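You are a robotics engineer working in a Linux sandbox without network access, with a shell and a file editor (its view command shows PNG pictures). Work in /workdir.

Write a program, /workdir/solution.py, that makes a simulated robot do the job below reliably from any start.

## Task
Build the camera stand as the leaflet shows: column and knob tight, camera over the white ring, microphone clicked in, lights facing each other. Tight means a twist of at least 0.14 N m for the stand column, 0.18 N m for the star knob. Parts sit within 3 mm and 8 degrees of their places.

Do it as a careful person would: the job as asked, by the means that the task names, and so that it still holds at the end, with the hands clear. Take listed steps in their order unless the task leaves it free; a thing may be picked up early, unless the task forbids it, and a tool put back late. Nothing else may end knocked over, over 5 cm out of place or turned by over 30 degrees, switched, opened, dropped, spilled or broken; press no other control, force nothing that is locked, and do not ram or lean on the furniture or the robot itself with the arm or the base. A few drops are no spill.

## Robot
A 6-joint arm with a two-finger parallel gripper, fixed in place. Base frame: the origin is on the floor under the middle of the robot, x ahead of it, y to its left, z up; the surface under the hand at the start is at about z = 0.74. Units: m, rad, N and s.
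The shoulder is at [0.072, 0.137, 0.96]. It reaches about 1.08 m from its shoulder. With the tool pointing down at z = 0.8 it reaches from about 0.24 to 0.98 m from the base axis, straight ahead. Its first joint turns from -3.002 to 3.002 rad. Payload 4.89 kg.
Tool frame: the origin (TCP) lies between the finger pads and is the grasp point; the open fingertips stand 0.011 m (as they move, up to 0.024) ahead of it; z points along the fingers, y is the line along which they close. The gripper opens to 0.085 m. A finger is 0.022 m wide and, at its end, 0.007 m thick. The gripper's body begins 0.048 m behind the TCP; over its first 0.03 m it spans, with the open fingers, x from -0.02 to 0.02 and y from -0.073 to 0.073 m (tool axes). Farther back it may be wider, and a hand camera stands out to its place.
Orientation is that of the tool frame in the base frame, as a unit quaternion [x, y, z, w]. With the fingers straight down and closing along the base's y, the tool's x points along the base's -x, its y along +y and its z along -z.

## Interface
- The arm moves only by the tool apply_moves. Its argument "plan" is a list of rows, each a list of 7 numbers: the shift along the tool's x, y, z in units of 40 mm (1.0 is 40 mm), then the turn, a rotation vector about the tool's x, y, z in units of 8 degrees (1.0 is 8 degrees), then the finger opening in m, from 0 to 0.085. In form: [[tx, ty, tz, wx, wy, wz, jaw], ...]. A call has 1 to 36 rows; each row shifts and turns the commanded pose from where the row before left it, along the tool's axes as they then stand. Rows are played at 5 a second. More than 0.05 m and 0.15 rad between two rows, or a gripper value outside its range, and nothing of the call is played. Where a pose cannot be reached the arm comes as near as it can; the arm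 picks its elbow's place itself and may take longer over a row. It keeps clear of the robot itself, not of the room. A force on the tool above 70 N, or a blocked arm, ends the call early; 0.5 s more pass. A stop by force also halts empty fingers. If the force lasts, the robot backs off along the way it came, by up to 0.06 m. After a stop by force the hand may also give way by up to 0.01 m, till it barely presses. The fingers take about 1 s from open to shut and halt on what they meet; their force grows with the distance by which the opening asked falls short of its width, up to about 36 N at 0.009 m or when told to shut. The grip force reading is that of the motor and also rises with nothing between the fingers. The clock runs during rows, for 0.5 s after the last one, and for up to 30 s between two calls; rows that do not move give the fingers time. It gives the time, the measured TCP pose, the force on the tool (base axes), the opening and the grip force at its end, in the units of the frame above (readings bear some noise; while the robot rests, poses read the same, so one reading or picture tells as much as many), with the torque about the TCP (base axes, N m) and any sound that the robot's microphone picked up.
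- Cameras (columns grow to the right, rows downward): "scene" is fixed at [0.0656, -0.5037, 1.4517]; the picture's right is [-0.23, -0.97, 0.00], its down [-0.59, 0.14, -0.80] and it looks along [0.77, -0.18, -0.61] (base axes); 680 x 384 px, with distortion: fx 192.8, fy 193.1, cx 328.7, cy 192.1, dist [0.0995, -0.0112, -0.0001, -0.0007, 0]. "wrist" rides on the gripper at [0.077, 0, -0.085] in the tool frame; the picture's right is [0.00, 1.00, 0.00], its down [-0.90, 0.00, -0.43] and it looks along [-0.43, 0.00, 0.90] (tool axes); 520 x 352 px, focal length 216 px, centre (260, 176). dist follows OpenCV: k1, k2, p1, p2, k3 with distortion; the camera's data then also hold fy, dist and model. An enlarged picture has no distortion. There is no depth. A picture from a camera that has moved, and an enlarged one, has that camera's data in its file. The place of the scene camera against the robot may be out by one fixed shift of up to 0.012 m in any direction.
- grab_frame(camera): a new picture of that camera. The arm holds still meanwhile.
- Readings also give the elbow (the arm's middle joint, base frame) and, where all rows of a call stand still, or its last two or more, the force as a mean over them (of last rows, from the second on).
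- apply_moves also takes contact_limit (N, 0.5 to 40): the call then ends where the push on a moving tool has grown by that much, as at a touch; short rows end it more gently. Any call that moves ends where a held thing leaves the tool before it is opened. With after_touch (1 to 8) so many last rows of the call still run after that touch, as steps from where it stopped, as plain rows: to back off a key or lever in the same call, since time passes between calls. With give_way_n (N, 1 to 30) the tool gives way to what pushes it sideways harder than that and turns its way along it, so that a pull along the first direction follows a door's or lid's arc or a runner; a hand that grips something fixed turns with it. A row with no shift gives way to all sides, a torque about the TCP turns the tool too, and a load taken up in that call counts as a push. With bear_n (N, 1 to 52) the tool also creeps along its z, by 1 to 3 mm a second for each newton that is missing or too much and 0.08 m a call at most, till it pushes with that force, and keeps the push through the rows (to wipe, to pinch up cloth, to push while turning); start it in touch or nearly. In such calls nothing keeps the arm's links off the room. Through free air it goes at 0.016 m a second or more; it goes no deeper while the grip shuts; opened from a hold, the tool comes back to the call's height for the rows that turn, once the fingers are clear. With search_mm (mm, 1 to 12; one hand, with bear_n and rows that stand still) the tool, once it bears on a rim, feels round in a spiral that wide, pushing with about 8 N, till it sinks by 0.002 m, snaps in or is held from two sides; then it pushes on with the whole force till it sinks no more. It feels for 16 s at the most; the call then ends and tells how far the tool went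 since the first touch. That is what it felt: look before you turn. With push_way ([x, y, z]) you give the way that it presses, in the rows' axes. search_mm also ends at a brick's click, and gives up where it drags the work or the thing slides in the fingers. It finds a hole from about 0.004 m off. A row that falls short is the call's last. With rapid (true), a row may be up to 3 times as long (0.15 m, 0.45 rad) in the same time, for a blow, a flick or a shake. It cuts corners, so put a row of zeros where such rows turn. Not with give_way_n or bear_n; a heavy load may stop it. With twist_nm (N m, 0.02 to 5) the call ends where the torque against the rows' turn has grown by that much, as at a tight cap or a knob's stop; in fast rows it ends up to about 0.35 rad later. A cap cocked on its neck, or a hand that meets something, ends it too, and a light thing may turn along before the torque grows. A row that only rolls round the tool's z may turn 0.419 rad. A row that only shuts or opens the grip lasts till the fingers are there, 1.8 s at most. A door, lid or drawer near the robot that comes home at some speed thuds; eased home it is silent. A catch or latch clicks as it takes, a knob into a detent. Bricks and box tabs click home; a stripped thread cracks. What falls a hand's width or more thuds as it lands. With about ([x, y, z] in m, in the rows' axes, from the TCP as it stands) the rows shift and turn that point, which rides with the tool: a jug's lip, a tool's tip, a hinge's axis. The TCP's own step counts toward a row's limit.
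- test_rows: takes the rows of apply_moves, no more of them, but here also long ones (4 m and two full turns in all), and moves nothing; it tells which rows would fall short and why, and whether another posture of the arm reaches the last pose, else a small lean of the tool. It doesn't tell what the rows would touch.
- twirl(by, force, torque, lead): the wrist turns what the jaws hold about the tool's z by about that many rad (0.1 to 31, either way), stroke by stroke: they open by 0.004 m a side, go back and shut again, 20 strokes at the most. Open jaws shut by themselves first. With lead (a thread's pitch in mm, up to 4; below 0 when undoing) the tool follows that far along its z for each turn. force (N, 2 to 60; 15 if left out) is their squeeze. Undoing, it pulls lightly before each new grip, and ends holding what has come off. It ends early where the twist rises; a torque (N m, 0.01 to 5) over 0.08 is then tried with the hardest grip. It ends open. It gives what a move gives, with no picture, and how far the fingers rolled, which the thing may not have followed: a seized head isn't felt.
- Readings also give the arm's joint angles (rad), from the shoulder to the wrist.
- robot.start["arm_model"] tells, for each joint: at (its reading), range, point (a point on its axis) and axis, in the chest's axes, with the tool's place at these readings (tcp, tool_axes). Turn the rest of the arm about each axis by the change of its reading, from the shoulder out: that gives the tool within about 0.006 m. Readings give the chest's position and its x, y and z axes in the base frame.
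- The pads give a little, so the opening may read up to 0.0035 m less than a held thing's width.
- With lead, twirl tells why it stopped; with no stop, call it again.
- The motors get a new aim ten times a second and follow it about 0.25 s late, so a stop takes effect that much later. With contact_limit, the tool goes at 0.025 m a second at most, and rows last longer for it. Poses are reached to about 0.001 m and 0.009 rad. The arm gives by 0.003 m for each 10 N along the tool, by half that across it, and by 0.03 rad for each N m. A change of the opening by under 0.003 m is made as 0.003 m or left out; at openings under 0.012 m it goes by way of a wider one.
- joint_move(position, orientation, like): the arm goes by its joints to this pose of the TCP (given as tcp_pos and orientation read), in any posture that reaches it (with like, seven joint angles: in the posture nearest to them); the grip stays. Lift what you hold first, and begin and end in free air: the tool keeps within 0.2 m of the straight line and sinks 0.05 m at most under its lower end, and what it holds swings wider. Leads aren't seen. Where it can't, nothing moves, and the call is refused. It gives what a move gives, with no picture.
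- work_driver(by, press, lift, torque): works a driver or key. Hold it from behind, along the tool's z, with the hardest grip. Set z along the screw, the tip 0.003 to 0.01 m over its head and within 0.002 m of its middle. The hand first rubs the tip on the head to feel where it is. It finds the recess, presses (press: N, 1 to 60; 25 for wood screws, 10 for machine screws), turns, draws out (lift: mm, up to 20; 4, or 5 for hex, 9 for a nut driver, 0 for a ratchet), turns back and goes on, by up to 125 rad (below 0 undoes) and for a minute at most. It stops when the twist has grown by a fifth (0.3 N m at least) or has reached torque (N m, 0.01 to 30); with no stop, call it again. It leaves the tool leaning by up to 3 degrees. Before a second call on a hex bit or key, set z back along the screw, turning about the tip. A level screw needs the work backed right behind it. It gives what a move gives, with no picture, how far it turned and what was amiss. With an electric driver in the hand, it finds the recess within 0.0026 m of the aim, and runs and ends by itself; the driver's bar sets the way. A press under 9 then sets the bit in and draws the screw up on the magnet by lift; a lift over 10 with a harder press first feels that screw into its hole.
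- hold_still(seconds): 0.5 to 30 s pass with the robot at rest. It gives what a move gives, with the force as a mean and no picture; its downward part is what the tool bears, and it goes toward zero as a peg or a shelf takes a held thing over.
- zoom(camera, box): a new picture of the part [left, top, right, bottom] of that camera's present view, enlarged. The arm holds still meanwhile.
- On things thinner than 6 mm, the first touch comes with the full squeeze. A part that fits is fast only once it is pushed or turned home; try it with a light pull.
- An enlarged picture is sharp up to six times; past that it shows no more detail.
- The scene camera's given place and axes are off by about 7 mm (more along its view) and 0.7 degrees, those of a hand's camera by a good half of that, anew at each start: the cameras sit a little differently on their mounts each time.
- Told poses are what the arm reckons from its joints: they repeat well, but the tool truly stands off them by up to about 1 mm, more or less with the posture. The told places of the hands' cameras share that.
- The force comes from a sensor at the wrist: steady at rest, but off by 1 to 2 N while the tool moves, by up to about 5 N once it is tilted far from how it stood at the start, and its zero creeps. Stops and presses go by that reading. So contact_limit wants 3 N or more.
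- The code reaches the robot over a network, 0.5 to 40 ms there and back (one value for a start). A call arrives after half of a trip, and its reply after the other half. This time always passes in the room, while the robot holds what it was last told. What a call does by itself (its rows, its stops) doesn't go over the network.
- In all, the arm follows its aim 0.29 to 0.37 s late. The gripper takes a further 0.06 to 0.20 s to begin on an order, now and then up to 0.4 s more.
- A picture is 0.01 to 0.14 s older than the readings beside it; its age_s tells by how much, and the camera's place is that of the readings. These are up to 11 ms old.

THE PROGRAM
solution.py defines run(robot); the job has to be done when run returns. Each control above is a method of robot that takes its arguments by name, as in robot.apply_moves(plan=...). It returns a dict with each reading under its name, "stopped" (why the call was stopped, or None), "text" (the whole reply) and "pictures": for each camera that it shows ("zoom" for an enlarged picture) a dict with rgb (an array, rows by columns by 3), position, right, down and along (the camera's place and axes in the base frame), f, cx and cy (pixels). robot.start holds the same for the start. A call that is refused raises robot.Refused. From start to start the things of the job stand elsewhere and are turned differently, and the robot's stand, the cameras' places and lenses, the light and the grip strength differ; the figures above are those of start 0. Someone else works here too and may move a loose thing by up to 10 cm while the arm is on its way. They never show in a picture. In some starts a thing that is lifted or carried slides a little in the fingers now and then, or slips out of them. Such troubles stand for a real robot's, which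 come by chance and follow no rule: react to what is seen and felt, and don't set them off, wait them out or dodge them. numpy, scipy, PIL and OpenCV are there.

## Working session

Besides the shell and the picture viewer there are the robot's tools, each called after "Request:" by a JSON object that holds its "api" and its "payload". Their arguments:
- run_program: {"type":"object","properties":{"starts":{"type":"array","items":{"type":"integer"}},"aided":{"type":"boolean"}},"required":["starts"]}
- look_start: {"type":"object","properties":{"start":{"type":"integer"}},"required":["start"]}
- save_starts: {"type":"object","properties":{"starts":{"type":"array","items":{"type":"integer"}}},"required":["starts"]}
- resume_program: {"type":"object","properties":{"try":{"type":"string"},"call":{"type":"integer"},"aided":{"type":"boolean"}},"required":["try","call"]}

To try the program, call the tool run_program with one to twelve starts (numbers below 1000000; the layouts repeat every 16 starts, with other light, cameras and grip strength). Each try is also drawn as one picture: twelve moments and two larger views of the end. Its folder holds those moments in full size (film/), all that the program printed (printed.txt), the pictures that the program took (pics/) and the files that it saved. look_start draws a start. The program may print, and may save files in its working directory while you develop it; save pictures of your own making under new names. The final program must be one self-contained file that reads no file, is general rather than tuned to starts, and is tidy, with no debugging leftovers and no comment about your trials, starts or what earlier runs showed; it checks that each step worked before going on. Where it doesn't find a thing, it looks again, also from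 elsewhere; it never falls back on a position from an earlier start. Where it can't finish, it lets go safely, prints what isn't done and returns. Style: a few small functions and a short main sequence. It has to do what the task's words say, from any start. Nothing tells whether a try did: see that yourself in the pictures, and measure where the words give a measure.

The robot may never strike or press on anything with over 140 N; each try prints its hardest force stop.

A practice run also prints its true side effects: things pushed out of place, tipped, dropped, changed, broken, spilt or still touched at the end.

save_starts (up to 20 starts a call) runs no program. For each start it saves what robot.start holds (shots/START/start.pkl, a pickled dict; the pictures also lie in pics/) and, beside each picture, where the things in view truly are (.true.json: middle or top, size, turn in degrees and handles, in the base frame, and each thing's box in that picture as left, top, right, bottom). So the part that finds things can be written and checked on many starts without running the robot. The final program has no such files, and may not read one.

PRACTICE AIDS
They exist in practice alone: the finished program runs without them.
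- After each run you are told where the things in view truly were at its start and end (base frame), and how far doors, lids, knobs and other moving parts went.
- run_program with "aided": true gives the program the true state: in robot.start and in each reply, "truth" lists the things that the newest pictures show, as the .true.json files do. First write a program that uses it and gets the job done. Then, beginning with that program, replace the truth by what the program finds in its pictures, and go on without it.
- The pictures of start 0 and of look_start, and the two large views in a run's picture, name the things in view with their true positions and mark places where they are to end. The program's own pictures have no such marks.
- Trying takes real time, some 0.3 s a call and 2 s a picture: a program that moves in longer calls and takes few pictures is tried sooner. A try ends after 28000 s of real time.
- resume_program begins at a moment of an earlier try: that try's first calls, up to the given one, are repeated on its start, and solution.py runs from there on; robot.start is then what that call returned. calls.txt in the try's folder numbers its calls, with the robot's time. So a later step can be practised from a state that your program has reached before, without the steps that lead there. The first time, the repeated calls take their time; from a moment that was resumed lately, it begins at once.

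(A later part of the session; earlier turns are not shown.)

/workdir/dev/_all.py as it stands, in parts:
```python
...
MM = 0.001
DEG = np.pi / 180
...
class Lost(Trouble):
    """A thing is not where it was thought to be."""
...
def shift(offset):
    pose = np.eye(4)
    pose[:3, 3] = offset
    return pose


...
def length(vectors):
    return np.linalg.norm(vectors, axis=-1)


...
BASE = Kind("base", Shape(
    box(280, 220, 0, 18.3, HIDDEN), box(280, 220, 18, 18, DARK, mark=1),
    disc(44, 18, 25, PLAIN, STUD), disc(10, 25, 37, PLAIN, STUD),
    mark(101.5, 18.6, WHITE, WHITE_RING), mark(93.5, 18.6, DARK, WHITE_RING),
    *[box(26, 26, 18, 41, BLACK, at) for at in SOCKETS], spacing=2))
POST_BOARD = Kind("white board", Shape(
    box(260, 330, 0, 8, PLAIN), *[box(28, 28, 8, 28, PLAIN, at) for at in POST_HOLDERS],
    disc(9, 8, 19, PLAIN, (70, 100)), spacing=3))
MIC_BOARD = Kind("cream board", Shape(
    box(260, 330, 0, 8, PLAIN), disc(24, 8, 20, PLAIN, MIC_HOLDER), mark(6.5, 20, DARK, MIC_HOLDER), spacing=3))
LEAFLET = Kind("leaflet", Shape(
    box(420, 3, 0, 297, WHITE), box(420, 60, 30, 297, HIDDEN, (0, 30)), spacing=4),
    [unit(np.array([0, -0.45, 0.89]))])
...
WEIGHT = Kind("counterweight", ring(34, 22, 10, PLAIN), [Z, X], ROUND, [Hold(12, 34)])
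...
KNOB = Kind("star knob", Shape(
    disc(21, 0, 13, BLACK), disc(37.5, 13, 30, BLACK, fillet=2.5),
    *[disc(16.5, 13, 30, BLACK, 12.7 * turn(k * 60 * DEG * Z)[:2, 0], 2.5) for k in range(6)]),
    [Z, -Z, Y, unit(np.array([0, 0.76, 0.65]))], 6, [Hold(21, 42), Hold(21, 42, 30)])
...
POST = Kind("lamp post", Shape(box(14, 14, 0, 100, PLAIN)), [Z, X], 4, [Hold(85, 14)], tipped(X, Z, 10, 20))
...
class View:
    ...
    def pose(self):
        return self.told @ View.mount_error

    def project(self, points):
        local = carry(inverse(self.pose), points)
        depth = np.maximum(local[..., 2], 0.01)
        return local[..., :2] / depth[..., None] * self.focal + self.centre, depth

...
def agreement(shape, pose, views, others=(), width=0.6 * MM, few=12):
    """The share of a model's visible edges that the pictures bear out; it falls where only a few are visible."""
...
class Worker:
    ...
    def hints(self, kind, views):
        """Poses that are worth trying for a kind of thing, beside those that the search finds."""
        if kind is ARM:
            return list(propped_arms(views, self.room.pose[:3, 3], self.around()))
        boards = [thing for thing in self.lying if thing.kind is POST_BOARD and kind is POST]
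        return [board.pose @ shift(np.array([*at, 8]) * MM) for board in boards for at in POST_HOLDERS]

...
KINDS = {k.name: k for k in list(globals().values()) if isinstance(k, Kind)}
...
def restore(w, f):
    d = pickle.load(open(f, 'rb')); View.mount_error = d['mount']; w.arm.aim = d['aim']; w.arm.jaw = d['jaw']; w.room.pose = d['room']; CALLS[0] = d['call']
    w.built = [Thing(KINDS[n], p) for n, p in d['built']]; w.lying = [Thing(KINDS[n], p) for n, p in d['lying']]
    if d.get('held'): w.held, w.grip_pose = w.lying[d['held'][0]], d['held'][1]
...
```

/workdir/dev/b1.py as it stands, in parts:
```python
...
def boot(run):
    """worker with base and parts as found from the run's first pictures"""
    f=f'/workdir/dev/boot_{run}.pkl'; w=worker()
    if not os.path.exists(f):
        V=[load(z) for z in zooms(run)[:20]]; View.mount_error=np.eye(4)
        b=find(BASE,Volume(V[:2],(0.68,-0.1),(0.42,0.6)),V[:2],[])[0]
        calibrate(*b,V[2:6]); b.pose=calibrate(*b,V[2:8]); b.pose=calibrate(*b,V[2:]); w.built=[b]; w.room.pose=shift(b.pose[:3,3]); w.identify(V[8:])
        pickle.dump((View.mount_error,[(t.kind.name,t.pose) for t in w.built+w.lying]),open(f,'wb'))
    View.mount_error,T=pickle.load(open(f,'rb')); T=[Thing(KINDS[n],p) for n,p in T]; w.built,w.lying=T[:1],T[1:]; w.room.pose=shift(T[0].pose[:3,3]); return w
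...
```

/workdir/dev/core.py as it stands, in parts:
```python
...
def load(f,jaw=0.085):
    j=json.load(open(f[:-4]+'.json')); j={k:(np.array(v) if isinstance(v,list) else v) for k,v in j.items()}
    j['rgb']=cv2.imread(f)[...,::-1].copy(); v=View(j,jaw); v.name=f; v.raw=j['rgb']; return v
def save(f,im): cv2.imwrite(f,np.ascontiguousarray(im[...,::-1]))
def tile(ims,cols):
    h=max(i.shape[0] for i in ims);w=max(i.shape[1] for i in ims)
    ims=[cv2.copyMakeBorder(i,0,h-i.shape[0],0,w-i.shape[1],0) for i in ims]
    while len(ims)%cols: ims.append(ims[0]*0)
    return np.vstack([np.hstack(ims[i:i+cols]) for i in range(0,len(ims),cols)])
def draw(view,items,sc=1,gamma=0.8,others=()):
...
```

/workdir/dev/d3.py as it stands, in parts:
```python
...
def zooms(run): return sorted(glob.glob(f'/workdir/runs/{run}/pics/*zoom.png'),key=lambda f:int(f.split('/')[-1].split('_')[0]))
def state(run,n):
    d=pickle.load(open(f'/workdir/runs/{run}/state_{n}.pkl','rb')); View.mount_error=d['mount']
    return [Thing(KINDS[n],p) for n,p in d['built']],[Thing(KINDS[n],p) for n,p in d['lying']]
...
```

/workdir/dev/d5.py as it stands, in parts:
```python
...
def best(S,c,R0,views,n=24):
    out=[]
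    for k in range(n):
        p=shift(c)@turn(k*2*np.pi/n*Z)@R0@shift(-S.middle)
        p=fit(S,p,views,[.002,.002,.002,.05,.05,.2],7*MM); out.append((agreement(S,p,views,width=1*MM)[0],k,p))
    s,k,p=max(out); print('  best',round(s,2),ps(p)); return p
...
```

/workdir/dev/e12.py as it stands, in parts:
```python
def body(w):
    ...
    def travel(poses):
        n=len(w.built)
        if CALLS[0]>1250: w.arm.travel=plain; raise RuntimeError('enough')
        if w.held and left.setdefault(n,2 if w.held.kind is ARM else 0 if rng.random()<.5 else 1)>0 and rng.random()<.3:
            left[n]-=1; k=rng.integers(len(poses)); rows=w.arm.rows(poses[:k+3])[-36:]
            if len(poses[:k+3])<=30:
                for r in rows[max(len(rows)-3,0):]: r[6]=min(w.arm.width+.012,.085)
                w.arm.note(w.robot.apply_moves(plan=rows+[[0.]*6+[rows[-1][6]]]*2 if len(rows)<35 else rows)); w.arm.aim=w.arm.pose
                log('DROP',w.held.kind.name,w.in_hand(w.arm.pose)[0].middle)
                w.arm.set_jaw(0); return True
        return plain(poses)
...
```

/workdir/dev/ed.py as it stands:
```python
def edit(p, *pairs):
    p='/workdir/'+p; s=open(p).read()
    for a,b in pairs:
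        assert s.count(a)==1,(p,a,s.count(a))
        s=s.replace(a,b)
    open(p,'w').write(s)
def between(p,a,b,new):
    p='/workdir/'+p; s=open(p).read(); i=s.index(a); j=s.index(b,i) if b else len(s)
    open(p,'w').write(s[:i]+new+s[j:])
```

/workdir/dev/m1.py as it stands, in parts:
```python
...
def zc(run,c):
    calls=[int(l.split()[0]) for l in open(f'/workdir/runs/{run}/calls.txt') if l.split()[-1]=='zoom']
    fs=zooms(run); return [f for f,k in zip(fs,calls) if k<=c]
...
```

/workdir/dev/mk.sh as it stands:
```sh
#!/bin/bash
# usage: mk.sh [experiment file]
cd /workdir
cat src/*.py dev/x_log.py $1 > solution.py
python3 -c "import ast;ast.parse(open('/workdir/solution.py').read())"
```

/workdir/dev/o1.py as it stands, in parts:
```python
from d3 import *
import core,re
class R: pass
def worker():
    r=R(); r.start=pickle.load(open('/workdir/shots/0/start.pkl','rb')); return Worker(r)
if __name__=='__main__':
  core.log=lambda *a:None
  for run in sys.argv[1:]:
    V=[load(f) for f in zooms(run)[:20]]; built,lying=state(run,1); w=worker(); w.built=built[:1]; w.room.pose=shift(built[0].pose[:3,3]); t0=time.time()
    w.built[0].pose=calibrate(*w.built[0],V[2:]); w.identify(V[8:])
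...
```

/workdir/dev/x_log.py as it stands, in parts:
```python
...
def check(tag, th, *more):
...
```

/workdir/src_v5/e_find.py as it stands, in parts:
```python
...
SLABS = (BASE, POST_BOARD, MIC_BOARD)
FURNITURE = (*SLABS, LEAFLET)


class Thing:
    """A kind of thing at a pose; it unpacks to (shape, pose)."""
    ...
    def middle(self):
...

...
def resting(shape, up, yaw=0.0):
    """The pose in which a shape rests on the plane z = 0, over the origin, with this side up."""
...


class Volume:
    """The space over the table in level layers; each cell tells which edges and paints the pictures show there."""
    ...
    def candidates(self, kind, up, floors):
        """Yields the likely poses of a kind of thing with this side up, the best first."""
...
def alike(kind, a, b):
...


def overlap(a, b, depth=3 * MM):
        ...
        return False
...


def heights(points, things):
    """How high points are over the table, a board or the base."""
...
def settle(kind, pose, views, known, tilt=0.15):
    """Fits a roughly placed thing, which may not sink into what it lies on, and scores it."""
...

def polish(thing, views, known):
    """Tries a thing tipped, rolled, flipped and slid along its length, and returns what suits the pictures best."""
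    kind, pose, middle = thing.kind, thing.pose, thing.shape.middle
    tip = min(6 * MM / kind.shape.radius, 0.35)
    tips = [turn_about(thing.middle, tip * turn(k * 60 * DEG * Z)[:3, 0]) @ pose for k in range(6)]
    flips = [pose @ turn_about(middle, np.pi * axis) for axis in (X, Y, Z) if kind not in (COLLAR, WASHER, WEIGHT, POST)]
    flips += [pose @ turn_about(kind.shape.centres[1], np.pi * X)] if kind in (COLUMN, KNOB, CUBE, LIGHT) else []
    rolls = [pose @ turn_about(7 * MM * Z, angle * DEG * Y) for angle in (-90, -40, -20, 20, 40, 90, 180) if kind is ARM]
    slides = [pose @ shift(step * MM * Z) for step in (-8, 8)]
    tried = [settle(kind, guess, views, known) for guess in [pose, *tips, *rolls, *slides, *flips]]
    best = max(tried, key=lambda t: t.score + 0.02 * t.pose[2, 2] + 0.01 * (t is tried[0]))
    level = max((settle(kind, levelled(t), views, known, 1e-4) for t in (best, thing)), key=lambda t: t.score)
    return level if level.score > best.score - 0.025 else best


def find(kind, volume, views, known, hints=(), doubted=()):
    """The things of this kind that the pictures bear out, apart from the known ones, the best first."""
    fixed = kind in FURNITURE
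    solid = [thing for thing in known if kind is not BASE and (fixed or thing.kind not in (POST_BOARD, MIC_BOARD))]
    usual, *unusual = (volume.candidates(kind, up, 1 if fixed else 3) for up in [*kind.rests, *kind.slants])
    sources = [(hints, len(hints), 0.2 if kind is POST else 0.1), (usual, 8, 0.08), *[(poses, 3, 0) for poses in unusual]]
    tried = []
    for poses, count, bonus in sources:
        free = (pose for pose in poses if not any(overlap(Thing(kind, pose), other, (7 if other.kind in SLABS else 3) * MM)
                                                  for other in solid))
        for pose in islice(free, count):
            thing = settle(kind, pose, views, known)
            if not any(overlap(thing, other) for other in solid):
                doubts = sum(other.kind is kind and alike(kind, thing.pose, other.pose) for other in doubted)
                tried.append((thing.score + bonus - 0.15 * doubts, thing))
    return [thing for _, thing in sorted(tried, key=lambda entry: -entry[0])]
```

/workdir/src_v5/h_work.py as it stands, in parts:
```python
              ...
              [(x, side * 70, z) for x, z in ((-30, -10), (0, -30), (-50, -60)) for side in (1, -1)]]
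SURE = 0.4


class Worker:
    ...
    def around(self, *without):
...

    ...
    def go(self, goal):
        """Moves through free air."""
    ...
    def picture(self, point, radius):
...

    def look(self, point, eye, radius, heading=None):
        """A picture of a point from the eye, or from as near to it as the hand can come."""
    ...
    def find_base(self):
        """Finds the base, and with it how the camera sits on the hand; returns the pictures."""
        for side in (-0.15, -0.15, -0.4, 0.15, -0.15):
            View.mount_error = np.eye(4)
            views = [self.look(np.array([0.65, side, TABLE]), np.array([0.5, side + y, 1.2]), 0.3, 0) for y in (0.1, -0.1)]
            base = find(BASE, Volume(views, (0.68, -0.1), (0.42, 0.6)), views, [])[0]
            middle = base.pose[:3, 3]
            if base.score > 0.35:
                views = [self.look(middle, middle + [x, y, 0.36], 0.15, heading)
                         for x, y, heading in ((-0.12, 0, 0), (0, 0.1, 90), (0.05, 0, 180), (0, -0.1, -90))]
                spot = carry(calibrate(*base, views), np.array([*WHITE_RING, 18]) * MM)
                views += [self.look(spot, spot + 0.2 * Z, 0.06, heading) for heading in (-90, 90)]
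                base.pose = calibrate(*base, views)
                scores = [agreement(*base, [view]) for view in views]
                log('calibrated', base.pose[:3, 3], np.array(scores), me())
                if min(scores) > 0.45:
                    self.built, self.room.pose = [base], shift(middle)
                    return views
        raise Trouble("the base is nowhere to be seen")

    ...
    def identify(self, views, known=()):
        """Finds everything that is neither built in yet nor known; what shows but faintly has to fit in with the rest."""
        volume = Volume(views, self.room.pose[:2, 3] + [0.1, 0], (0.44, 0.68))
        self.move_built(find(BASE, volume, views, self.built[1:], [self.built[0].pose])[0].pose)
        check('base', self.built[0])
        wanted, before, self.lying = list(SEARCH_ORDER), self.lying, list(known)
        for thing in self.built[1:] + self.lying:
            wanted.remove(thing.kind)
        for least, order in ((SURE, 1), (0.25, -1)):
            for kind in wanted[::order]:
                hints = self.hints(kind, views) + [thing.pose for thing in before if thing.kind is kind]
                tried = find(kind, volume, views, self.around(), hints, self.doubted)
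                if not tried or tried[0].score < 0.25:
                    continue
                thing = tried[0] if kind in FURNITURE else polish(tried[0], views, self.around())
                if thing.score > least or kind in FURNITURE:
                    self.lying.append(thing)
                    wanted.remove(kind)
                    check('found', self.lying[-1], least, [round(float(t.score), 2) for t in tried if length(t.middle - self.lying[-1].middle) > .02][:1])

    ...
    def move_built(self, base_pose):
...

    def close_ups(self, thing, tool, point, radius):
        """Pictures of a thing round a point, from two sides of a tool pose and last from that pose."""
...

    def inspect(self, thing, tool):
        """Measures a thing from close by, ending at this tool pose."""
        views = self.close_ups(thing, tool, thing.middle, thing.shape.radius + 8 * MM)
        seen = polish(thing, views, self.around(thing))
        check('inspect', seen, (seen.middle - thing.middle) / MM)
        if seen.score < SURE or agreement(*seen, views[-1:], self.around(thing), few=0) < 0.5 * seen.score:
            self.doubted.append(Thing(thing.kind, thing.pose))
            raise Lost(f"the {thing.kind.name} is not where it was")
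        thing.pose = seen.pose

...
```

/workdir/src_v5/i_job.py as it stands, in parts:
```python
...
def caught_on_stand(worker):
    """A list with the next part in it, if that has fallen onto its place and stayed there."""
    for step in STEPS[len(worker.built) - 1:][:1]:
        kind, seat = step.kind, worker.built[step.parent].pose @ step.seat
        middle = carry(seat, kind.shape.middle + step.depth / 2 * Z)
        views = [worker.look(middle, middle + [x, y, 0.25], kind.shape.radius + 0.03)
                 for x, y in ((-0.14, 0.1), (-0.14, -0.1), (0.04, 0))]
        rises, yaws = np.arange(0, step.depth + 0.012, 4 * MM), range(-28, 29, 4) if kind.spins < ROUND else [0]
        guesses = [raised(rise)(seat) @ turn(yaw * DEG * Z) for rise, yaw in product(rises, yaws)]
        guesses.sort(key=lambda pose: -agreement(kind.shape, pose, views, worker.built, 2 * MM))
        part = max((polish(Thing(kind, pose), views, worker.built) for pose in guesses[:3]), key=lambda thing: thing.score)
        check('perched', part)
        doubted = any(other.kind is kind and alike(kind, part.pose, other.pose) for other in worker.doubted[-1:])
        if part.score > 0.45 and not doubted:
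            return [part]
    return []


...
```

```bash
cd /workdir/dev; cat d2.py | head -40; cat core.py | head -20; python3 - <<'E'
from ed import *
edit('src/e_find.py',
('''def polish(thing, views, known):
    """Tries a thing tipped, rolled, flipped and slid along its length, and returns what suits the pictures best."""
''','''def toppled(thing, views, known):
    """The likeliest poses in which a thing lies at the same place with any of its sides up."""
    kind, spot = thing.kind, thing.middle - heights(thing.middle[None], known) * Z
    poses = [shift(spot) @ resting(kind.shape, up, yaw * DEG) for up in [*kind.rests, *kind.slants]
             for yaw in range(0, 360 // (kind.spins if abs(up[2]) > 0.99 else 1), 30)]
    return sorted(poses, key=lambda pose: -agreement(kind.shape, pose, views, known, 2.5 * MM))[:8]


def polish(thing, views, known):
    """Tries a thing tipped, rolled, flipped and slid along its length, and returns what suits the pictures best."""
'''),
('''    tried = [settle(kind, guess, views, known) for guess in [pose, *tips, *rolls, *slides, *flips]]
''','''    tried = [settle(kind, guess, views, known) for guess in [pose, *tips, *rolls, *slides, *flips]]
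    if max(t.score for t in tried) < 0.65 and kind.shape.radius < 50 * MM:
        tried += [settle(kind, guess, views, known) for guess in toppled(thing, views, known)]
'''))
E
cat > k6.py <<'E'
from b1 import *
print({k.name:round(k.shape.radius/MM) for k in KINDS.values()})
def show(tag,t): print(tag,round(float(t.score),2),t.middle.round(3),'tilt',round(np.arccos(t.pose[2,2].clip(-1,1))/DEG),flush=True)
for run,n,kind,c0,cs in (('036_start113',5,KNOB,806,(822,829)),('036_start114',6,WEIGHT,627,(649,)),('036_start120',6,WEIGHT,736,(755,))):
    w=worker(); restore(w,f'/workdir/runs/{run}/state_{n}.pkl'); known=w.built+[t for t in w.lying if t.kind is not kind]
    V=[load(f,0.0 if c0!=627 else .085) for f in zc(run,c0)[-15:-3]]
    vol=Volume(V,w.room.pose[:2,3]+[.1,0],(.44,.68)); T=find(kind,vol,V,known); t0=time.time()
    for t in T[:3]: show(run+' find',t); show('     polished',polish(t,V,known))
    print(time.time()-t0)
    t=T[0] if kind is KNOB else min(T,key=lambda t:length(t.middle-([0.864,-0.13,0.756] if c0==627 else [ 0.6649,-0.3912,0.7555])))
    for c in cs: show(f'   close {c}',polish(t,[load(f,.085) for f in zc(run,c)[-3:]],known))
E
python3 k6.py
```

```text
from core import *
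from scipy.optimize import least_squares
def matches(V):
    sift=cv2.SIFT_create(contrastThreshold=0.008,enable_precise_upscale=True)
    F=[]
    for v in V:
        k,d=sift.detectAndCompute(cv2.cvtColor(v.raw,cv2.COLOR_RGB2GRAY),None); F.append((np.array([x.pt for x in k]).reshape(-1,2),d))
    M=[]
    for i in range(len(V)):
        for j in range(i):
            if len(F[i][0])<5 or len(F[j][0])<5: continue
            ms=[a for a,b in cv2.BFMatcher().knnMatch(F[i][1],F[j][1],k=2) if a.distance<0.75*b.distance]
            if len(ms)<4: continue
            a=F[i][0][[x.queryIdx for x in ms]];b=F[j][0][[x.trainIdx for x in ms]]
            r,P=tri(V,i,j,a,b,View.mount_error,1)
            ok=(abs(r)<3)&(abs(P[:,2]-.8)<.1)&(length(V[i].told[:3,3]-V[j].told[:3,3])>.05)
            if ok.sum()>=4: M.append((i,j,a[ok],b[ok]))
    return M
def tri(V,i,j,a,b,E,k,D=None):
    out=[]
    for n,u in ((i,a),(j,b)):
        v=V[n]; T=v.told@E if D is None else D[n]@v.told@E
        out+= [T[:3,3],unit(np.c_[(u-v.centre)/(v.focal*k),np.ones(len(u))]@T[:3,:3].T)]
    t1,d1,t2,d2=out; n=np.cross(d1,d2); s=length(n)
    return n@(t1-t2)/s*1000, t1+d1*((np.cross(t2-t1,d2)*n).sum(1)/s**2)[:,None]
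if __name__=='__main__':
  for run,m in (('006_start14',np.load('m14.npy')),('005_start3',shift([-.001,-.0017,0])@turn([0,.009,0]))):
    V=[load(f) for f in sorted(glob.glob(f'/workdir/runs/{run}/pics/*.png')) if 'scene' not in f][1:]
    View.mount_error=m; M=matches(V)
    for usef in (0,1):
        res=lambda x: np.concatenate([tri(V,*mm,m@shift(x[:3])@turn(x[3:6]),1+usef*x[6])[0] for mm in M])
        x=np.zeros(7)
        for sc in (1,.3): x=least_squares(res,x,loss='cauchy',f_scale=sc,x_scale=1e-3).x
        View.mount_error=m@shift(x[:3])@turn(x[3:6]); r=res(x); print(run,len(r),np.median(abs(r)),me(),x[6])
        P=np.concatenate([tri(V,*mm,View.mount_error,1+usef*x[6])[1] for mm in M]); P=P[(abs(r)<.5)&(abs(P[:,2]-.74)<.004)]; print('  table',np.median(P[:,2]),len(P))
        if not usef: np.save(f'mf_{run}.npy',View.mount_error)
import os
os.environ['OMP_NUM_THREADS']=os.environ['OPENBLAS_NUM_THREADS']='1'
import glob,json,sys,os,pickle,time
_src="".join(open(f).read() for f in sorted(glob.glob("/workdir/src/*.py")))+open("/workdir/dev/x_log.py").read()
open('/workdir/dev/_all.py','w').write(_src)
exec(compile(_src,'/workdir/dev/_all.py','exec'))
np.set_printoptions(precision=4,suppress=True,linewidth=200)
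def load(f,jaw=0.085):
    j=json.load(open(f[:-4]+'.json')); j={k:(np.array(v) if isinstance(v,list) else v) for k,v in j.items()}
    j['rgb']=cv2.imread(f)[...,::-1].copy(); v=View(j,jaw); v.name=f; v.raw=j['rgb']; return v
def save(f,im): cv2.imwrite(f,np.ascontiguousarray(im[...,::-1]))
def tile(ims,cols):
    h=max(i.shape[0] for i in ims);w=max(i.shape[1] for i in ims)
    ims=[cv2.copyMakeBorder(i,0,h-i.shape[0],0,w-i.shape[1],0) for i in ims]
    while len(ims)%cols: ims.append(ims[0]*0)
    return np.vstack([np.hstack(ims[i:i+cols]) for i in range(0,len(ims),cols)])
def draw(view,items,sc=1,gamma=0.8,others=()):
    im=(255*(view.raw/255.)**gamma).astype(np.uint8)
    if sc!=1: im=cv2.resize(im,None,fx=sc,fy=sc,interpolation=cv2.INTER_CUBIC)
    for shape,pose in items:
{'base': 179, 'white board': 211, 'cream board': 210, 'leaflet': 259, 'stand column': 95, 'stop collar': 25, 'brass washer': 20, 'counterweight': 26, 'camera arm': 118, 'star knob': 32, 'cube camera': 37, 'microphone': 36, 'lamp post': 51, 'film light': 41, 'table and walls': 2179}
036_start113 find 0.5 [ 0.657 -0.165  0.77 ] tilt 7
     polished 0.58 [ 0.655 -0.166  0.782] tilt 171
036_start113 find 0.52 [ 0.655 -0.163  0.776] tilt 44
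     polished 0.64 [ 0.655 -0.162  0.777] tilt 45
036_start113 find 0.41 [ 0.655 -0.166  0.772] tilt 0
     polished 0.57 [ 0.655 -0.166  0.783] tilt 173
6.1265130043029785
   close 822 0.69 [ 0.655 -0.163  0.777] tilt 53
   close 829 0.68 [ 0.655 -0.163  0.777] tilt 53
036_start114 find 0.25 [ 0.856 -0.132  0.763] tilt 5
     polished 0.49 [ 0.864 -0.13   0.756] tilt 90
036_start114 find 0.22 [ 0.64  -0.036  0.76 ] tilt 5
     polished 0.23 [ 0.641 -0.035  0.762] tilt 0
036_start114 find 0.21 [ 0.61  -0.036  0.766] tilt 8
     polished 0.21 [ 0.611 -0.036  0.766] tilt 0
5.340117692947388
   close 649 0.56 [ 0.864 -0.13   0.756] tilt 90
036_start120 find 0.32 [ 0.931 -0.21   0.752] tilt 7
     polished 0.38 [ 0.934 -0.208  0.756] tilt 20
036_start120 find 0.32 [ 0.66  -0.392  0.754] tilt 0
     polished 0.59 [ 0.665 -0.391  0.755] tilt 90
036_start120 find 0.36 [ 1.136 -0.149  0.765] tilt 86
     polished 0.35 [ 1.136 -0.149  0.766] tilt 90
3.6845762729644775
   close 755 0.73 [ 0.665 -0.391  0.755] tilt 90
```

```bash
cd /workdir/dev; python3 - <<'E'
from ed import *
between('src/e_find.py','def find(kind, volume','',
'''def find(kind, volume, views, known, hints=(), doubted=()):
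    """The thing of this kind that the pictures bear out best, apart from the known ones; None if nothing fits."""
    def merit(entry):
        thing, bonus = entry
        return thing.score + bonus - 0.15 * sum(other.kind is kind and alike(kind, thing.pose, other.pose) for other in doubted)

    def is_free(thing, sunk=3 * MM):
        return not any(overlap(thing, other, sunk if other.kind in SLABS else 3 * MM) for other in solid)

    fixed = kind in FURNITURE
    solid = [thing for thing in known if kind is not BASE and (fixed or thing.kind not in (POST_BOARD, MIC_BOARD))]
    usual, *unusual = (volume.candidates(kind, up, 1 if fixed else 3) for up in [*kind.rests, *kind.slants])
    sources = [(hints, len(hints), 0.2 if kind is POST else 0.1), (usual, 8, 0.08), *[(poses, 3, 0) for poses in unusual]]
    rough = [(settle(kind, pose, views, known), bonus) for poses, count, bonus in sources
             for pose in islice((pose for pose in poses if is_free(Thing(kind, pose), 7 * MM)), count)]
    rough, fine = sorted((entry for entry in rough if entry[0].score > 0.2 and is_free(entry[0])), key=merit, reverse=True), []
    while rough and len(fine) < 5 and not (fine and (fixed or merit(fine[-1]) > 0.68)):
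        thing, bonus = rough[0]
        fine.append((thing if fixed else polish(thing, views, known), bonus))
        rough = [entry for entry in rough if not alike(kind, entry[0].pose, thing.pose)]
    return max(fine, key=merit)[0] if fine else None
''')
edit('src/h_work.py',
('''(0.42, 0.6)), views, [])[0]
            middle = base.pose[:3, 3]
            if base.score > 0.35:
''','''(0.42, 0.6)), views, [])
            if base and base.score > 0.35:
                middle = base.pose[:3, 3]
'''),
('''        self.move_built(find(BASE, volume, views, self.built[1:], [self.built[0].pose])[0].pose)
''','''        base = find(BASE, volume, views, self.built[1:], [self.built[0].pose])
        if not base:
            raise Lost("the base is not where it was")
        self.move_built(base.pose)
'''),
('''                tried = find(kind, volume, views, self.around(), hints, self.doubted)
                if not tried or tried[0].score < 0.25:
                    continue
                thing = tried[0] if kind in FURNITURE else polish(tried[0], views, self.around())
                if thing.score > least or kind in FURNITURE:
''','''                thing = find(kind, volume, views, self.around(), hints, self.doubted)
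                if thing and thing.score > (FAINT if kind in FURNITURE else least):
'''),
('''for least, order in ((SURE, 1), (0.25, -1)):''','''for least, order in ((SURE, 1), (FAINT, -1)):'''),
('''SURE = 0.4
''','''FAINT, SURE, PLAIN_TO_SEE = 0.25, 0.4, 0.55
'''),
(''', least, [round(float(t.score), 2) for t in tried if length(t.middle - self.lying[-1].middle) > .02][:1])''',''', least)'''))
edit('dev/b1.py',("V[:2],[])[0]","V[:2],[])"))
E
cat > k7.py <<'E'
from b1 import *
def show(tag,t): print(tag,round(float(t.score),2),t.middle.round(3),'tilt',round(np.arccos(t.pose[2,2].clip(-1,1))/DEG),flush=True)
for run,n,kind,cs in (('036_start113',5,KNOB,(806,)),('036_start114',6,WEIGHT,(534,580,627,693,754,812,878,975)),('036_start120',6,WEIGHT,(736,801,860,917))):
  w=worker(); restore(w,f'/workdir/runs/{run}/state_{n}.pkl'); known=w.built+[t for t in w.lying if t.kind is not kind]
  old=[load(f) for f in zooms(run)[8:20]]
  for c in cs:
    V=[load(f,0.0 if c==cs[0] else .085) for f in zc(run,c)[-15:-3]]
    vol=Volume(V,w.room.pose[:2,3]+[.1,0],(.44,.68)); t0=time.time(); t=find(kind,vol,V,known); show(f'{run} {c} {time.time()-t0:.0f}s old {agreement(*t,old,known,.8*MM):.2f}',t)
E
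python3 k7.py
```

```text
036_start113 806 9s old 0.00 0.58 [ 0.655 -0.166  0.782] tilt 171
036_start114 534 6s old 0.02 0.45 [ 0.864 -0.13   0.757] tilt 90
036_start114 580 7s old 0.00 0.35 [ 1.106 -0.226  0.752] tilt 13
036_start114 627 9s old 0.02 0.49 [ 0.864 -0.13   0.756] tilt 90
036_start114 693 6s old 0.44 0.48 [ 0.878 -0.205  0.757] tilt 71
036_start114 754 8s old 0.00 0.39 [ 1.102 -0.226  0.755] tilt 90
036_start114 812 8s old 0.02 0.47 [ 0.864 -0.13   0.757] tilt 90
036_start114 878 8s old 0.02 0.47 [ 0.864 -0.13   0.756] tilt 90
036_start114 975 7s old 0.02 0.48 [ 0.864 -0.13   0.756] tilt 90
036_start120 736 7s old 0.07 0.59 [ 0.665 -0.391  0.755] tilt 90
036_start120 801 2s old 0.08 0.63 [ 0.665 -0.392  0.755] tilt 90
036_start120 860 3s old 0.15 0.38 [ 0.665 -0.378  0.757] tilt 90
036_start120 917 6s old 0.07 0.58 [ 0.665 -0.391  0.756] tilt 90
```

```bash
cd /workdir/dev; python3 - <<'E'
from ed import *
between('src/h_work.py','    def inspect(self, thing, tool):','        check(\'inspect\'',
'''    def from_above(self, point, radius):
        return [self.look(point, point + (0.18 + radius / 2) * np.array([x, y, 1]), radius)
                for x, y in ((-0.55, 0.4), (-0.55, -0.4), (0.15, 0))]

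    def inspect(self, thing, tool):
        """Measures a thing from close by, and also from above where it doesn't show plainly; ends at this tool pose."""
        radius, others = thing.shape.radius + 8 * MM, self.around(thing)
        views = self.close_ups(thing, tool, thing.middle, radius)
        seen = polish(thing, views, others)
        if seen.score < PLAIN_TO_SEE:
            check('first sight', seen)
            views[-1:] = self.from_above(thing.middle, radius)
            self.go(tool)
            views.append(self.picture(thing.middle, radius))
            seen = max((polish(guess, views, others) for guess in (thing, seen)), key=lambda other: other.score)
''')
edit('src/h_work.py',('agreement(*seen, views[-1:], self.around(thing), few=0)','agreement(*seen, views[-1:], others, few=0)'),
('FAINT, SURE, PLAIN_TO_SEE = 0.25, 0.4, 0.55','FAINT, SURE, PLAIN_TO_SEE = 0.25, 0.4, 0.52'))
edit('src/i_job.py',('''        views = [worker.look(middle, middle + [x, y, 0.25], kind.shape.radius + 0.03)
                 for x, y in ((-0.14, 0.1), (-0.14, -0.1), (0.04, 0))]
''','''        views = worker.from_above(middle, kind.shape.radius + 0.03)
'''))
E
sed -i 's/since = CALLS\[0\] - (1 if tag == .held. else 45 if tag in (.found., .base.) else 7)/since = CALLS[0] - (1 if tag == "held" else 45 if tag in ("found", "base") else 7)/' x_log.py
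cat e11.py; ls ../runs | tail -30 | tr '\n' ' '; cat > k8.py <<'E'
from b1 import *
import core
core.log=lambda *a:None
for run in sys.argv[1:]:
    V=[load(f) for f in zooms(run)[:20]]; built,lying=state(run,1); w=worker(); w.built=built[:1]; w.room.pose=shift(built[0].pose[:3,3]); t0=time.time()
    w.identify(V[8:])
    print(run,round(time.time()-t0),' '.join(f"{t.kind.name.split()[-1][:4]} {t.score:.2f}"+(lambda d:f'({d:.0f})' if d>2 else '')(min([length(t.middle-u.middle) for u in lying if u.kind is t.kind]+[.999])/MM) for t in w.lying),flush=True)
E
(python3 k8.py 036_start112 036_start113 036_start114 036_start115 036_start116 > /tmp/a.txt &  python3 k8.py 036_start118 036_start120 036_start121 036_start124 036_start125 > /tmp/b.txt; wait); cat /tmp/a.txt /tmp/b.txt
```

```text
def body(w):
    t=w.arm.reply['time_s']; f=min([(972,'031_start106/state_1.pkl'),(1310,'031_start107/state_3.pkl'),(1390,'031_start108/state_3.pkl')],key=lambda e:abs(e[0]-t))[1]
    restore(w,'/workdir/runs/'+f); w.arm.aim=w.arm.pose; NOW[0]=STEPS[len(w.built)-1].kind.name
    w.identify(w.overview(1), caught_on_stand(w))
    persist(w, mount, STEPS[len(w.built)-1])
run=harness(body)
031_start107 031_start108 031_start109 031_start110 031_start111 032_start107 033_start108 034_start112 034_start113 034_start114 034_start115 034_start116 034_start117 034_start118 034_start119 034_start120 034_start121 034_start122 034_start123 035_start120 036_start112 036_start113 036_start114 036_start115 036_start116 036_start118 036_start120 036_start121 036_start124 036_start125 
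Still running in the background as job /tmp/bash_jobs.1000/0041b85d31fd (pid 26964).
```

```bash
cat /tmp/a.txt /tmp/b.txt; cd /workdir; for s in 112 113 114 115 116; do grep -E "^\[5[0-9] .*found" runs/036_start$s/log.txt | head -15| awk '{for(i=4;i<=NF;i++) if($i ~ /^0\./){printf "%s %s ", substr($(i-1),1,4),$i; break}}'; echo; done
```

```text
036_start112 105 boar 0.69 boar 0.57 leaf 0.60 arm 0.81 colu 0.65 came 0.67 ligh 0.70 ligh 0.64 knob 0.71 micr 0.52 coll 0.76 wash 0.78 coun 0.61 post 0.50 post 0.48
036_start113 108 boar 0.71 boar 0.51 leaf 0.53 arm 0.77 colu 0.62 came 0.47 ligh 0.66 ligh 0.62 knob 0.73 micr 0.54 coll 0.70 wash 0.61 coun 0.56 post 0.58 post 0.48
036_start114 130 boar 0.68 boar 0.53 leaf 0.56 arm 0.79 colu 0.60 came 0.57 ligh 0.64 ligh 0.64 knob 0.75 micr 0.54 coll 0.76 wash 0.75 coun 0.56 post 0.47 post 0.45
036_start115 123 boar 0.69 boar 0.51 leaf 0.57(2) arm 0.70(2) colu 0.53(2) came 0.56 ligh 0.54(3) knob 0.58 micr 0.41 coll 0.62 coun 0.58 post 0.46(2) post 0.46(3) wash 0.48(3)
036_start116 92 boar 0.64 boar 0.54 leaf 0.59 arm 0.77 colu 0.64 came 0.55 ligh 0.81 ligh 0.67 knob 0.77 micr 0.49 coll 0.71 wash 0.69 coun 0.66 post 0.55 post 0.47
036_start118 150 boar 0.58 boar 0.42 leaf 0.58 arm 0.61 colu 0.51 came 0.46 ligh 0.56 ligh 0.50 knob 0.65 micr 0.51 coll 0.56 wash 0.67 coun 0.53 post 0.36 post 0.34
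036_start120 120 boar 0.66 boar 0.53 leaf 0.62 arm 0.83 colu 0.60 came 0.62 ligh 0.70 ligh 0.51 knob 0.73 micr 0.71 coll 0.82 wash 0.74 coun 0.66 post 0.47 post 0.46
036_start121 142 boar 0.59 boar 0.44 leaf 0.56 arm 0.64 colu 0.52 came 0.52 ligh 0.68 ligh 0.49 knob 0.59 micr 0.41 coll 0.55 wash 0.46 coun 0.45 post 0.51 post 0.57(392)
036_start124 128 boar 0.62 boar 0.51 leaf 0.58 arm 0.73 colu 0.59 came 0.51 ligh 0.60 ligh 0.50 knob 0.64 micr 0.52 coll 0.64 wash 0.60 coun 0.49 post 0.41 post 0.39
036_start125 105 boar 0.67 boar 0.58 leaf 0.62 arm 0.76 colu 0.60 came 0.58 ligh 0.62 ligh 0.57 knob 0.78 micr 0.53 coll 0.67 wash 0.72 coun 0.57 post 0.54 post 0.53
boar 0.69 boar 0.57 leaf 0.6 arm 0.81 colu 0.65 came 0.67 ligh 0.7 ligh 0.64 knob 0.71 micr 0.52 coll 0.76 wash 0.78 coun 0.61 post 0.5 post 0.48 
boar 0.71 boar 0.51 leaf 0.53 arm 0.77 colu 0.61 came 0.47 ligh 0.66 ligh 0.62 knob 0.73 micr 0.54 coll 0.7 wash 0.61 coun 0.56 post 0.58 post 0.48 
boar 0.68 boar 0.53 leaf 0.56 arm 0.79 colu 0.6 came 0.57 ligh 0.64 ligh 0.64 knob 0.75 micr 0.54 coll 0.76 wash 0.75 coun 0.56 post 0.47 post 0.45 

boar 0.64 boar 0.54 leaf 0.59 arm 0.77 colu 0.64 came 0.55 ligh 0.81 ligh 0.67 knob 0.77 micr 0.49 coll 0.71 wash 0.69 coun 0.66 post 0.55 post 0.47 
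```

```bash
cd /workdir; grep -E "found lamp post|found film" runs/036_start121/log.txt | head -12 | cut -c1-140; cd dev; cat > k9.py <<'E'
from b1 import *
import core
run='036_start121'
V=[load(f) for f in zooms(run)[:20]][8:]; built,lying=state(run,1); w=worker(); w.built=built[:1]; w.room.pose=shift(built[0].pose[:3,3])
print([(t.middle.round(3),t.pose[2,2].round(2)) for t in lying if t.kind is POST])
w.lying=[t for t in lying if t.kind is not POST]
vol=Volume(V,w.room.pose[:2,3]+[.1,0],(.44,.68))
P=core.polish
def pol(t,v,k):
    r=P(t,v,k); print('  ',round(t.score,2),t.middle.round(3),'->',round(r.score,2),r.middle.round(3),r.pose[2,2].round(2)); return r
core.polish=pol; ims=[]
for k in range(2):
    t=find(POST,vol,V,w.around(),w.hints(POST,V)); w.lying.append(t); print(t.score,t.middle)
    v=min(V,key=lambda v:length(v.project(t.middle)[0]-[260,176])); ims.append(draw(v,[t],2))
save('/workdir/pics/o.png',tile(ims,2))
E
python3 k9.py
```

```text
[58 117s] found film light 0.68 err [ 1.3 -0.1 -1.4] tilt 90v90 0.4 [0.49]
[58 117s] found film light 0.49 err [ 0.8 -0.6 -0.6] tilt 0v0 yaw -0.7 0.4 [0.05]
[58 117s] found lamp post 0.51 err [ 0.5 -0.6 -1. ] tilt 0v0 yaw 0.6 0.4 [0.45]
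[58 117s] found lamp post 0.44 err [ 0.3 -0.6 -0.6] tilt 0v0 yaw -1.9 0.4 [0.34]
[208 535s] found film light 0.63 err [ 1.6  0.4 -2.2] tilt 90v90 0.4 [0.55]
[208 535s] found film light 0.54 err [ 0.8 -0.8 -1. ] tilt 0v0 yaw -0.7 0.4 [0.16]
[208 535s] found lamp post 0.43 err [ 0.2 -0.2 -0.2] tilt 0v0 yaw 1.6 0.4 [0.31]
[208 535s] found lamp post 0.32 err [ 0.1 -1.3 -0. ] tilt 0v0 yaw -4.9 0.25 [0.29]
[307 750s] found film light 0.63 err [ 2.1  0.  -1.9] tilt 90v90 0.4 [0.55]
[307 750s] found film light 0.54 err [ 0.8 -0.9 -0.9] tilt 0v0 yaw -0.9 0.4 [0.12]
[307 750s] found lamp post 0.43 err [ 0.2 -0.2 -0. ] tilt 0v0 yaw 0.2 0.4 [0.34]
[307 750s] found lamp post 0.33 err [ 0.5 -1.1 -0.6] tilt 0v0 yaw -4.4 0.25 [0.42]
[(array([0.68 , 0.131, 0.797]), np.float64(1.0)), (array([0.681, 0.191, 0.797]), np.float64(1.0))]
   0.51 [0.679 0.132 0.797] -> 0.51 [0.68  0.131 0.797] 1.0
0.5131181107435682 [0.6795 0.1314 0.797 ]
   0.45 [0.682 0.192 0.798] -> 0.44 [0.681 0.191 0.797] 1.0
   0.57 [ 0.987 -0.112  0.79 ] -> 0.57 [ 0.986 -0.112  0.789] 1.0
   0.36 [ 0.422 -0.171  0.808] -> 0.37 [ 0.422 -0.171  0.809] 1.0
   0.31 [0.468 0.463 0.791] -> 0.32 [0.468 0.462 0.79 ] 1.0
   0.31 [ 0.871 -0.109  0.772] -> 0.32 [ 0.878 -0.108  0.771] 0.22
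0.569958463647458 [ 0.9862 -0.1124  0.7889]
```

View /workdir/pics/o.png

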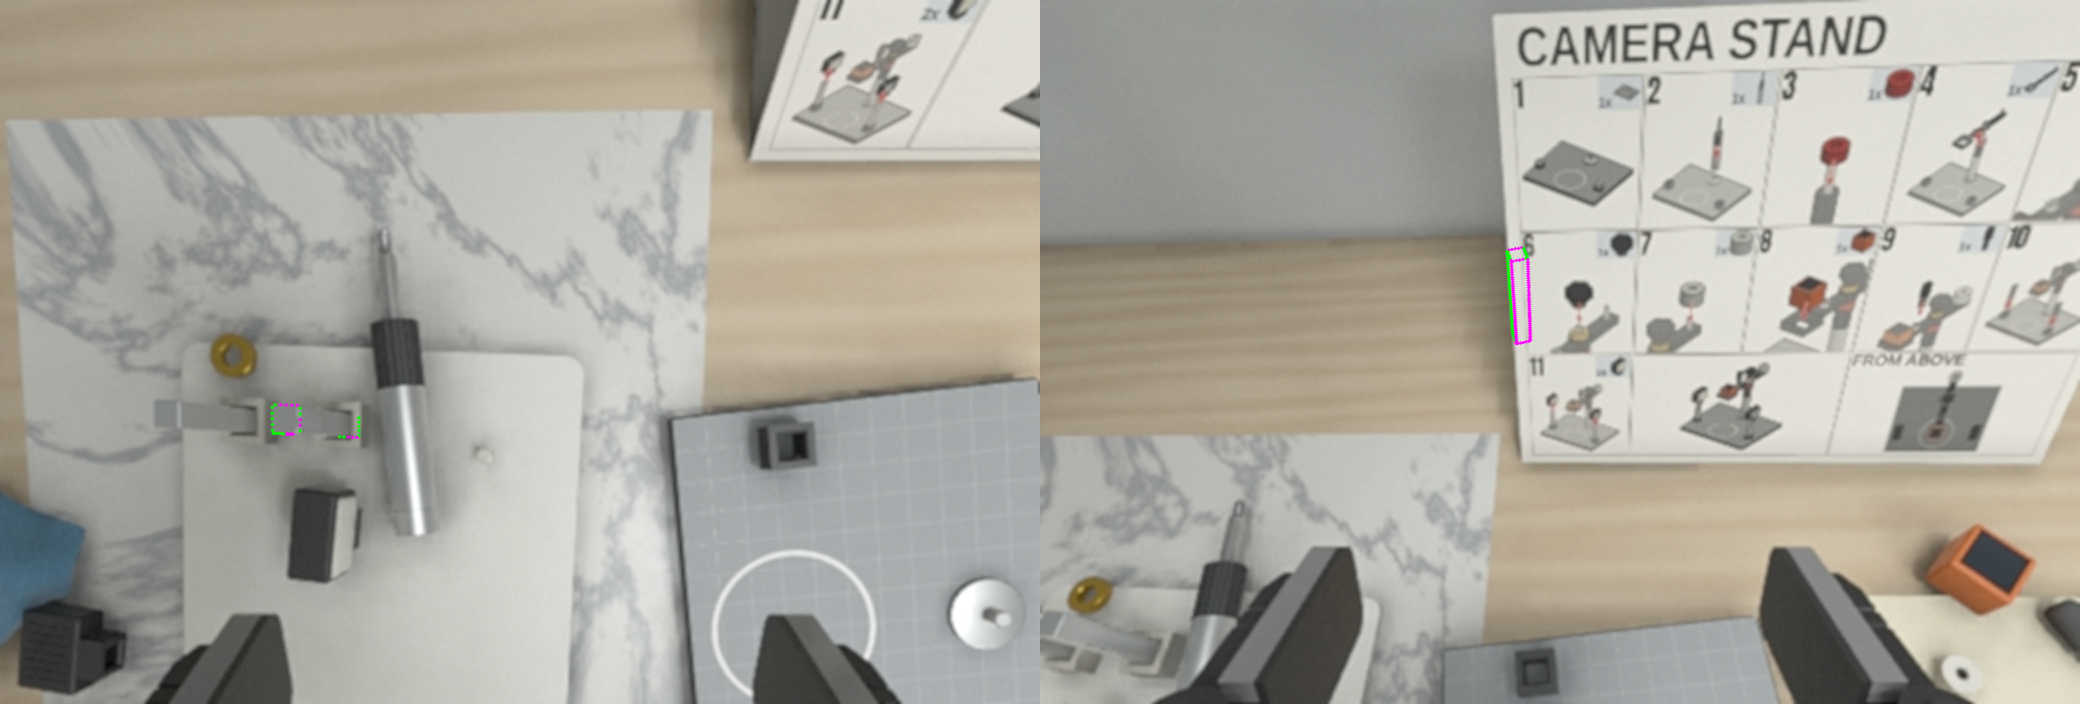

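```bash
cd /workdir/dev; python3 - <<'E'
from ed import *
edit('src/e_find.py',
('''        thing, bonus = entry
        return thing.score + bonus - 0.15 * sum(''','''        thing, favour = entry
        return thing.score * favour * 0.7 ** sum('''),
('''[(hints, len(hints), 0.2 if kind is POST else 0.1), (usual, 8, 0.08), *[(poses, 3, 0) for poses in unusual]]''',
 '''[(hints, len(hints), 1.75 if kind is POST else 1.2), (usual, 8, 1.15), *[(poses, 3, 1) for poses in unusual]]'''),
('''known), bonus) for poses, count, bonus in sources''','''known), favour) for poses, count, favour in sources'''),
('''len(fine) < 5 and not (fine and (fixed or merit(fine[-1]) > 0.68)):
        thing, bonus = rough[0]
        fine.append((thing if fixed else polish(thing, views, known), bonus))''','''len(fine) < 4 and not (fine and (fixed or merit(fine[-1]) > 0.6)):
        thing, favour = rough[0]
        fine.append((thing if fixed else polish(thing, views, known), favour))'''),
('''    return max(fine, key=merit)[0] if fine else None
''','''    return max((entry for entry in fine if entry[0].score > FAINT), key=merit, default=[None])[0]
'''),
('''FURNITURE = (*SLABS, LEAFLET)
''','''FURNITURE = (*SLABS, LEAFLET)
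FAINT, SURE, PLAIN_TO_SEE = 0.25, 0.4, 0.52
'''))
edit('src/h_work.py',('''FAINT, SURE, PLAIN_TO_SEE = 0.25, 0.4, 0.52
''',''),('''if thing and thing.score > (FAINT if kind in FURNITURE else least):''','''if thing and (thing.score > least or kind in FURNITURE):'''))
E
(python3 k7.py > /tmp/a.txt & python3 k8.py 036_start121 036_start118 036_start115 > /tmp/b.txt; wait); cat /tmp/a.txt /tmp/b.txt
```

```text
036_start113 806 3s old 0.00 0.58 [ 0.655 -0.166  0.782] tilt 171
036_start114 534 5s old 0.02 0.45 [ 0.864 -0.13   0.757] tilt 90
036_start114 580 5s old 0.00 0.35 [ 1.106 -0.226  0.752] tilt 13
036_start114 627 6s old 0.02 0.49 [ 0.864 -0.13   0.756] tilt 90
036_start114 693 5s old 0.44 0.48 [ 0.878 -0.205  0.757] tilt 71
036_start114 754 5s old 0.00 0.39 [ 1.102 -0.226  0.755] tilt 90
036_start114 812 6s old 0.02 0.47 [ 0.864 -0.13   0.757] tilt 90
036_start114 878 5s old 0.02 0.47 [ 0.864 -0.13   0.756] tilt 90
036_start114 975 5s old 0.02 0.48 [ 0.864 -0.13   0.756] tilt 90
036_start120 736 3s old 0.07 0.59 [ 0.665 -0.391  0.755] tilt 90
036_start120 801 2s old 0.08 0.63 [ 0.665 -0.392  0.755] tilt 90
036_start120 860 3s old 0.15 0.38 [ 0.665 -0.378  0.757] tilt 90
036_start120 917 6s old 0.07 0.58 [ 0.665 -0.391  0.756] tilt 90
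036_start121 105 boar 0.59 boar 0.44 leaf 0.56 arm 0.64 colu 0.52 came 0.52 ligh 0.68 ligh 0.49 knob 0.59 micr 0.41 coll 0.55 wash 0.46 coun 0.45 post 0.51 post 0.44
036_start118 100 boar 0.58 boar 0.42 leaf 0.58 arm 0.61 colu 0.51 came 0.46 ligh 0.56 ligh 0.50 knob 0.65 micr 0.51 coll 0.56 wash 0.67 coun 0.53 post 0.36 post 0.34
036_start115 78 boar 0.69 boar 0.51 leaf 0.57(2) arm 0.70(2) colu 0.53(2) came 0.56 ligh 0.54(3) knob 0.58 micr 0.41 coll 0.62 coun 0.58 post 0.46(3) post 0.46(2) wash 0.48(3)
```

```bash
cd /workdir; sed -i 's/left.setdefault(n,2 if w.held.kind is ARM else 0 if rng.random()<.5 else 1)/left.setdefault(n,int(rng.random()<(.8 if w.held.kind is ARM else .5)))/; s/CALLS\[0\]>1250/CALLS[0]>1400/' dev/e12.py; dev/mk.sh dev/e12.py; tail -16 solution.py | head -6
```

```text
def body(w):
    rng=np.random.default_rng(int(w.robot.start['pictures']['wrist']['rgb'].sum())); left={}; plain=w.arm.travel
    def travel(poses):
        n=len(w.built)
        if CALLS[0]>1400: w.arm.travel=plain; raise RuntimeError('enough')
        if w.held and left.setdefault(n,int(rng.random()<(.8 if w.held.kind is ARM else .5)))>0 and rng.random()<.3:
```

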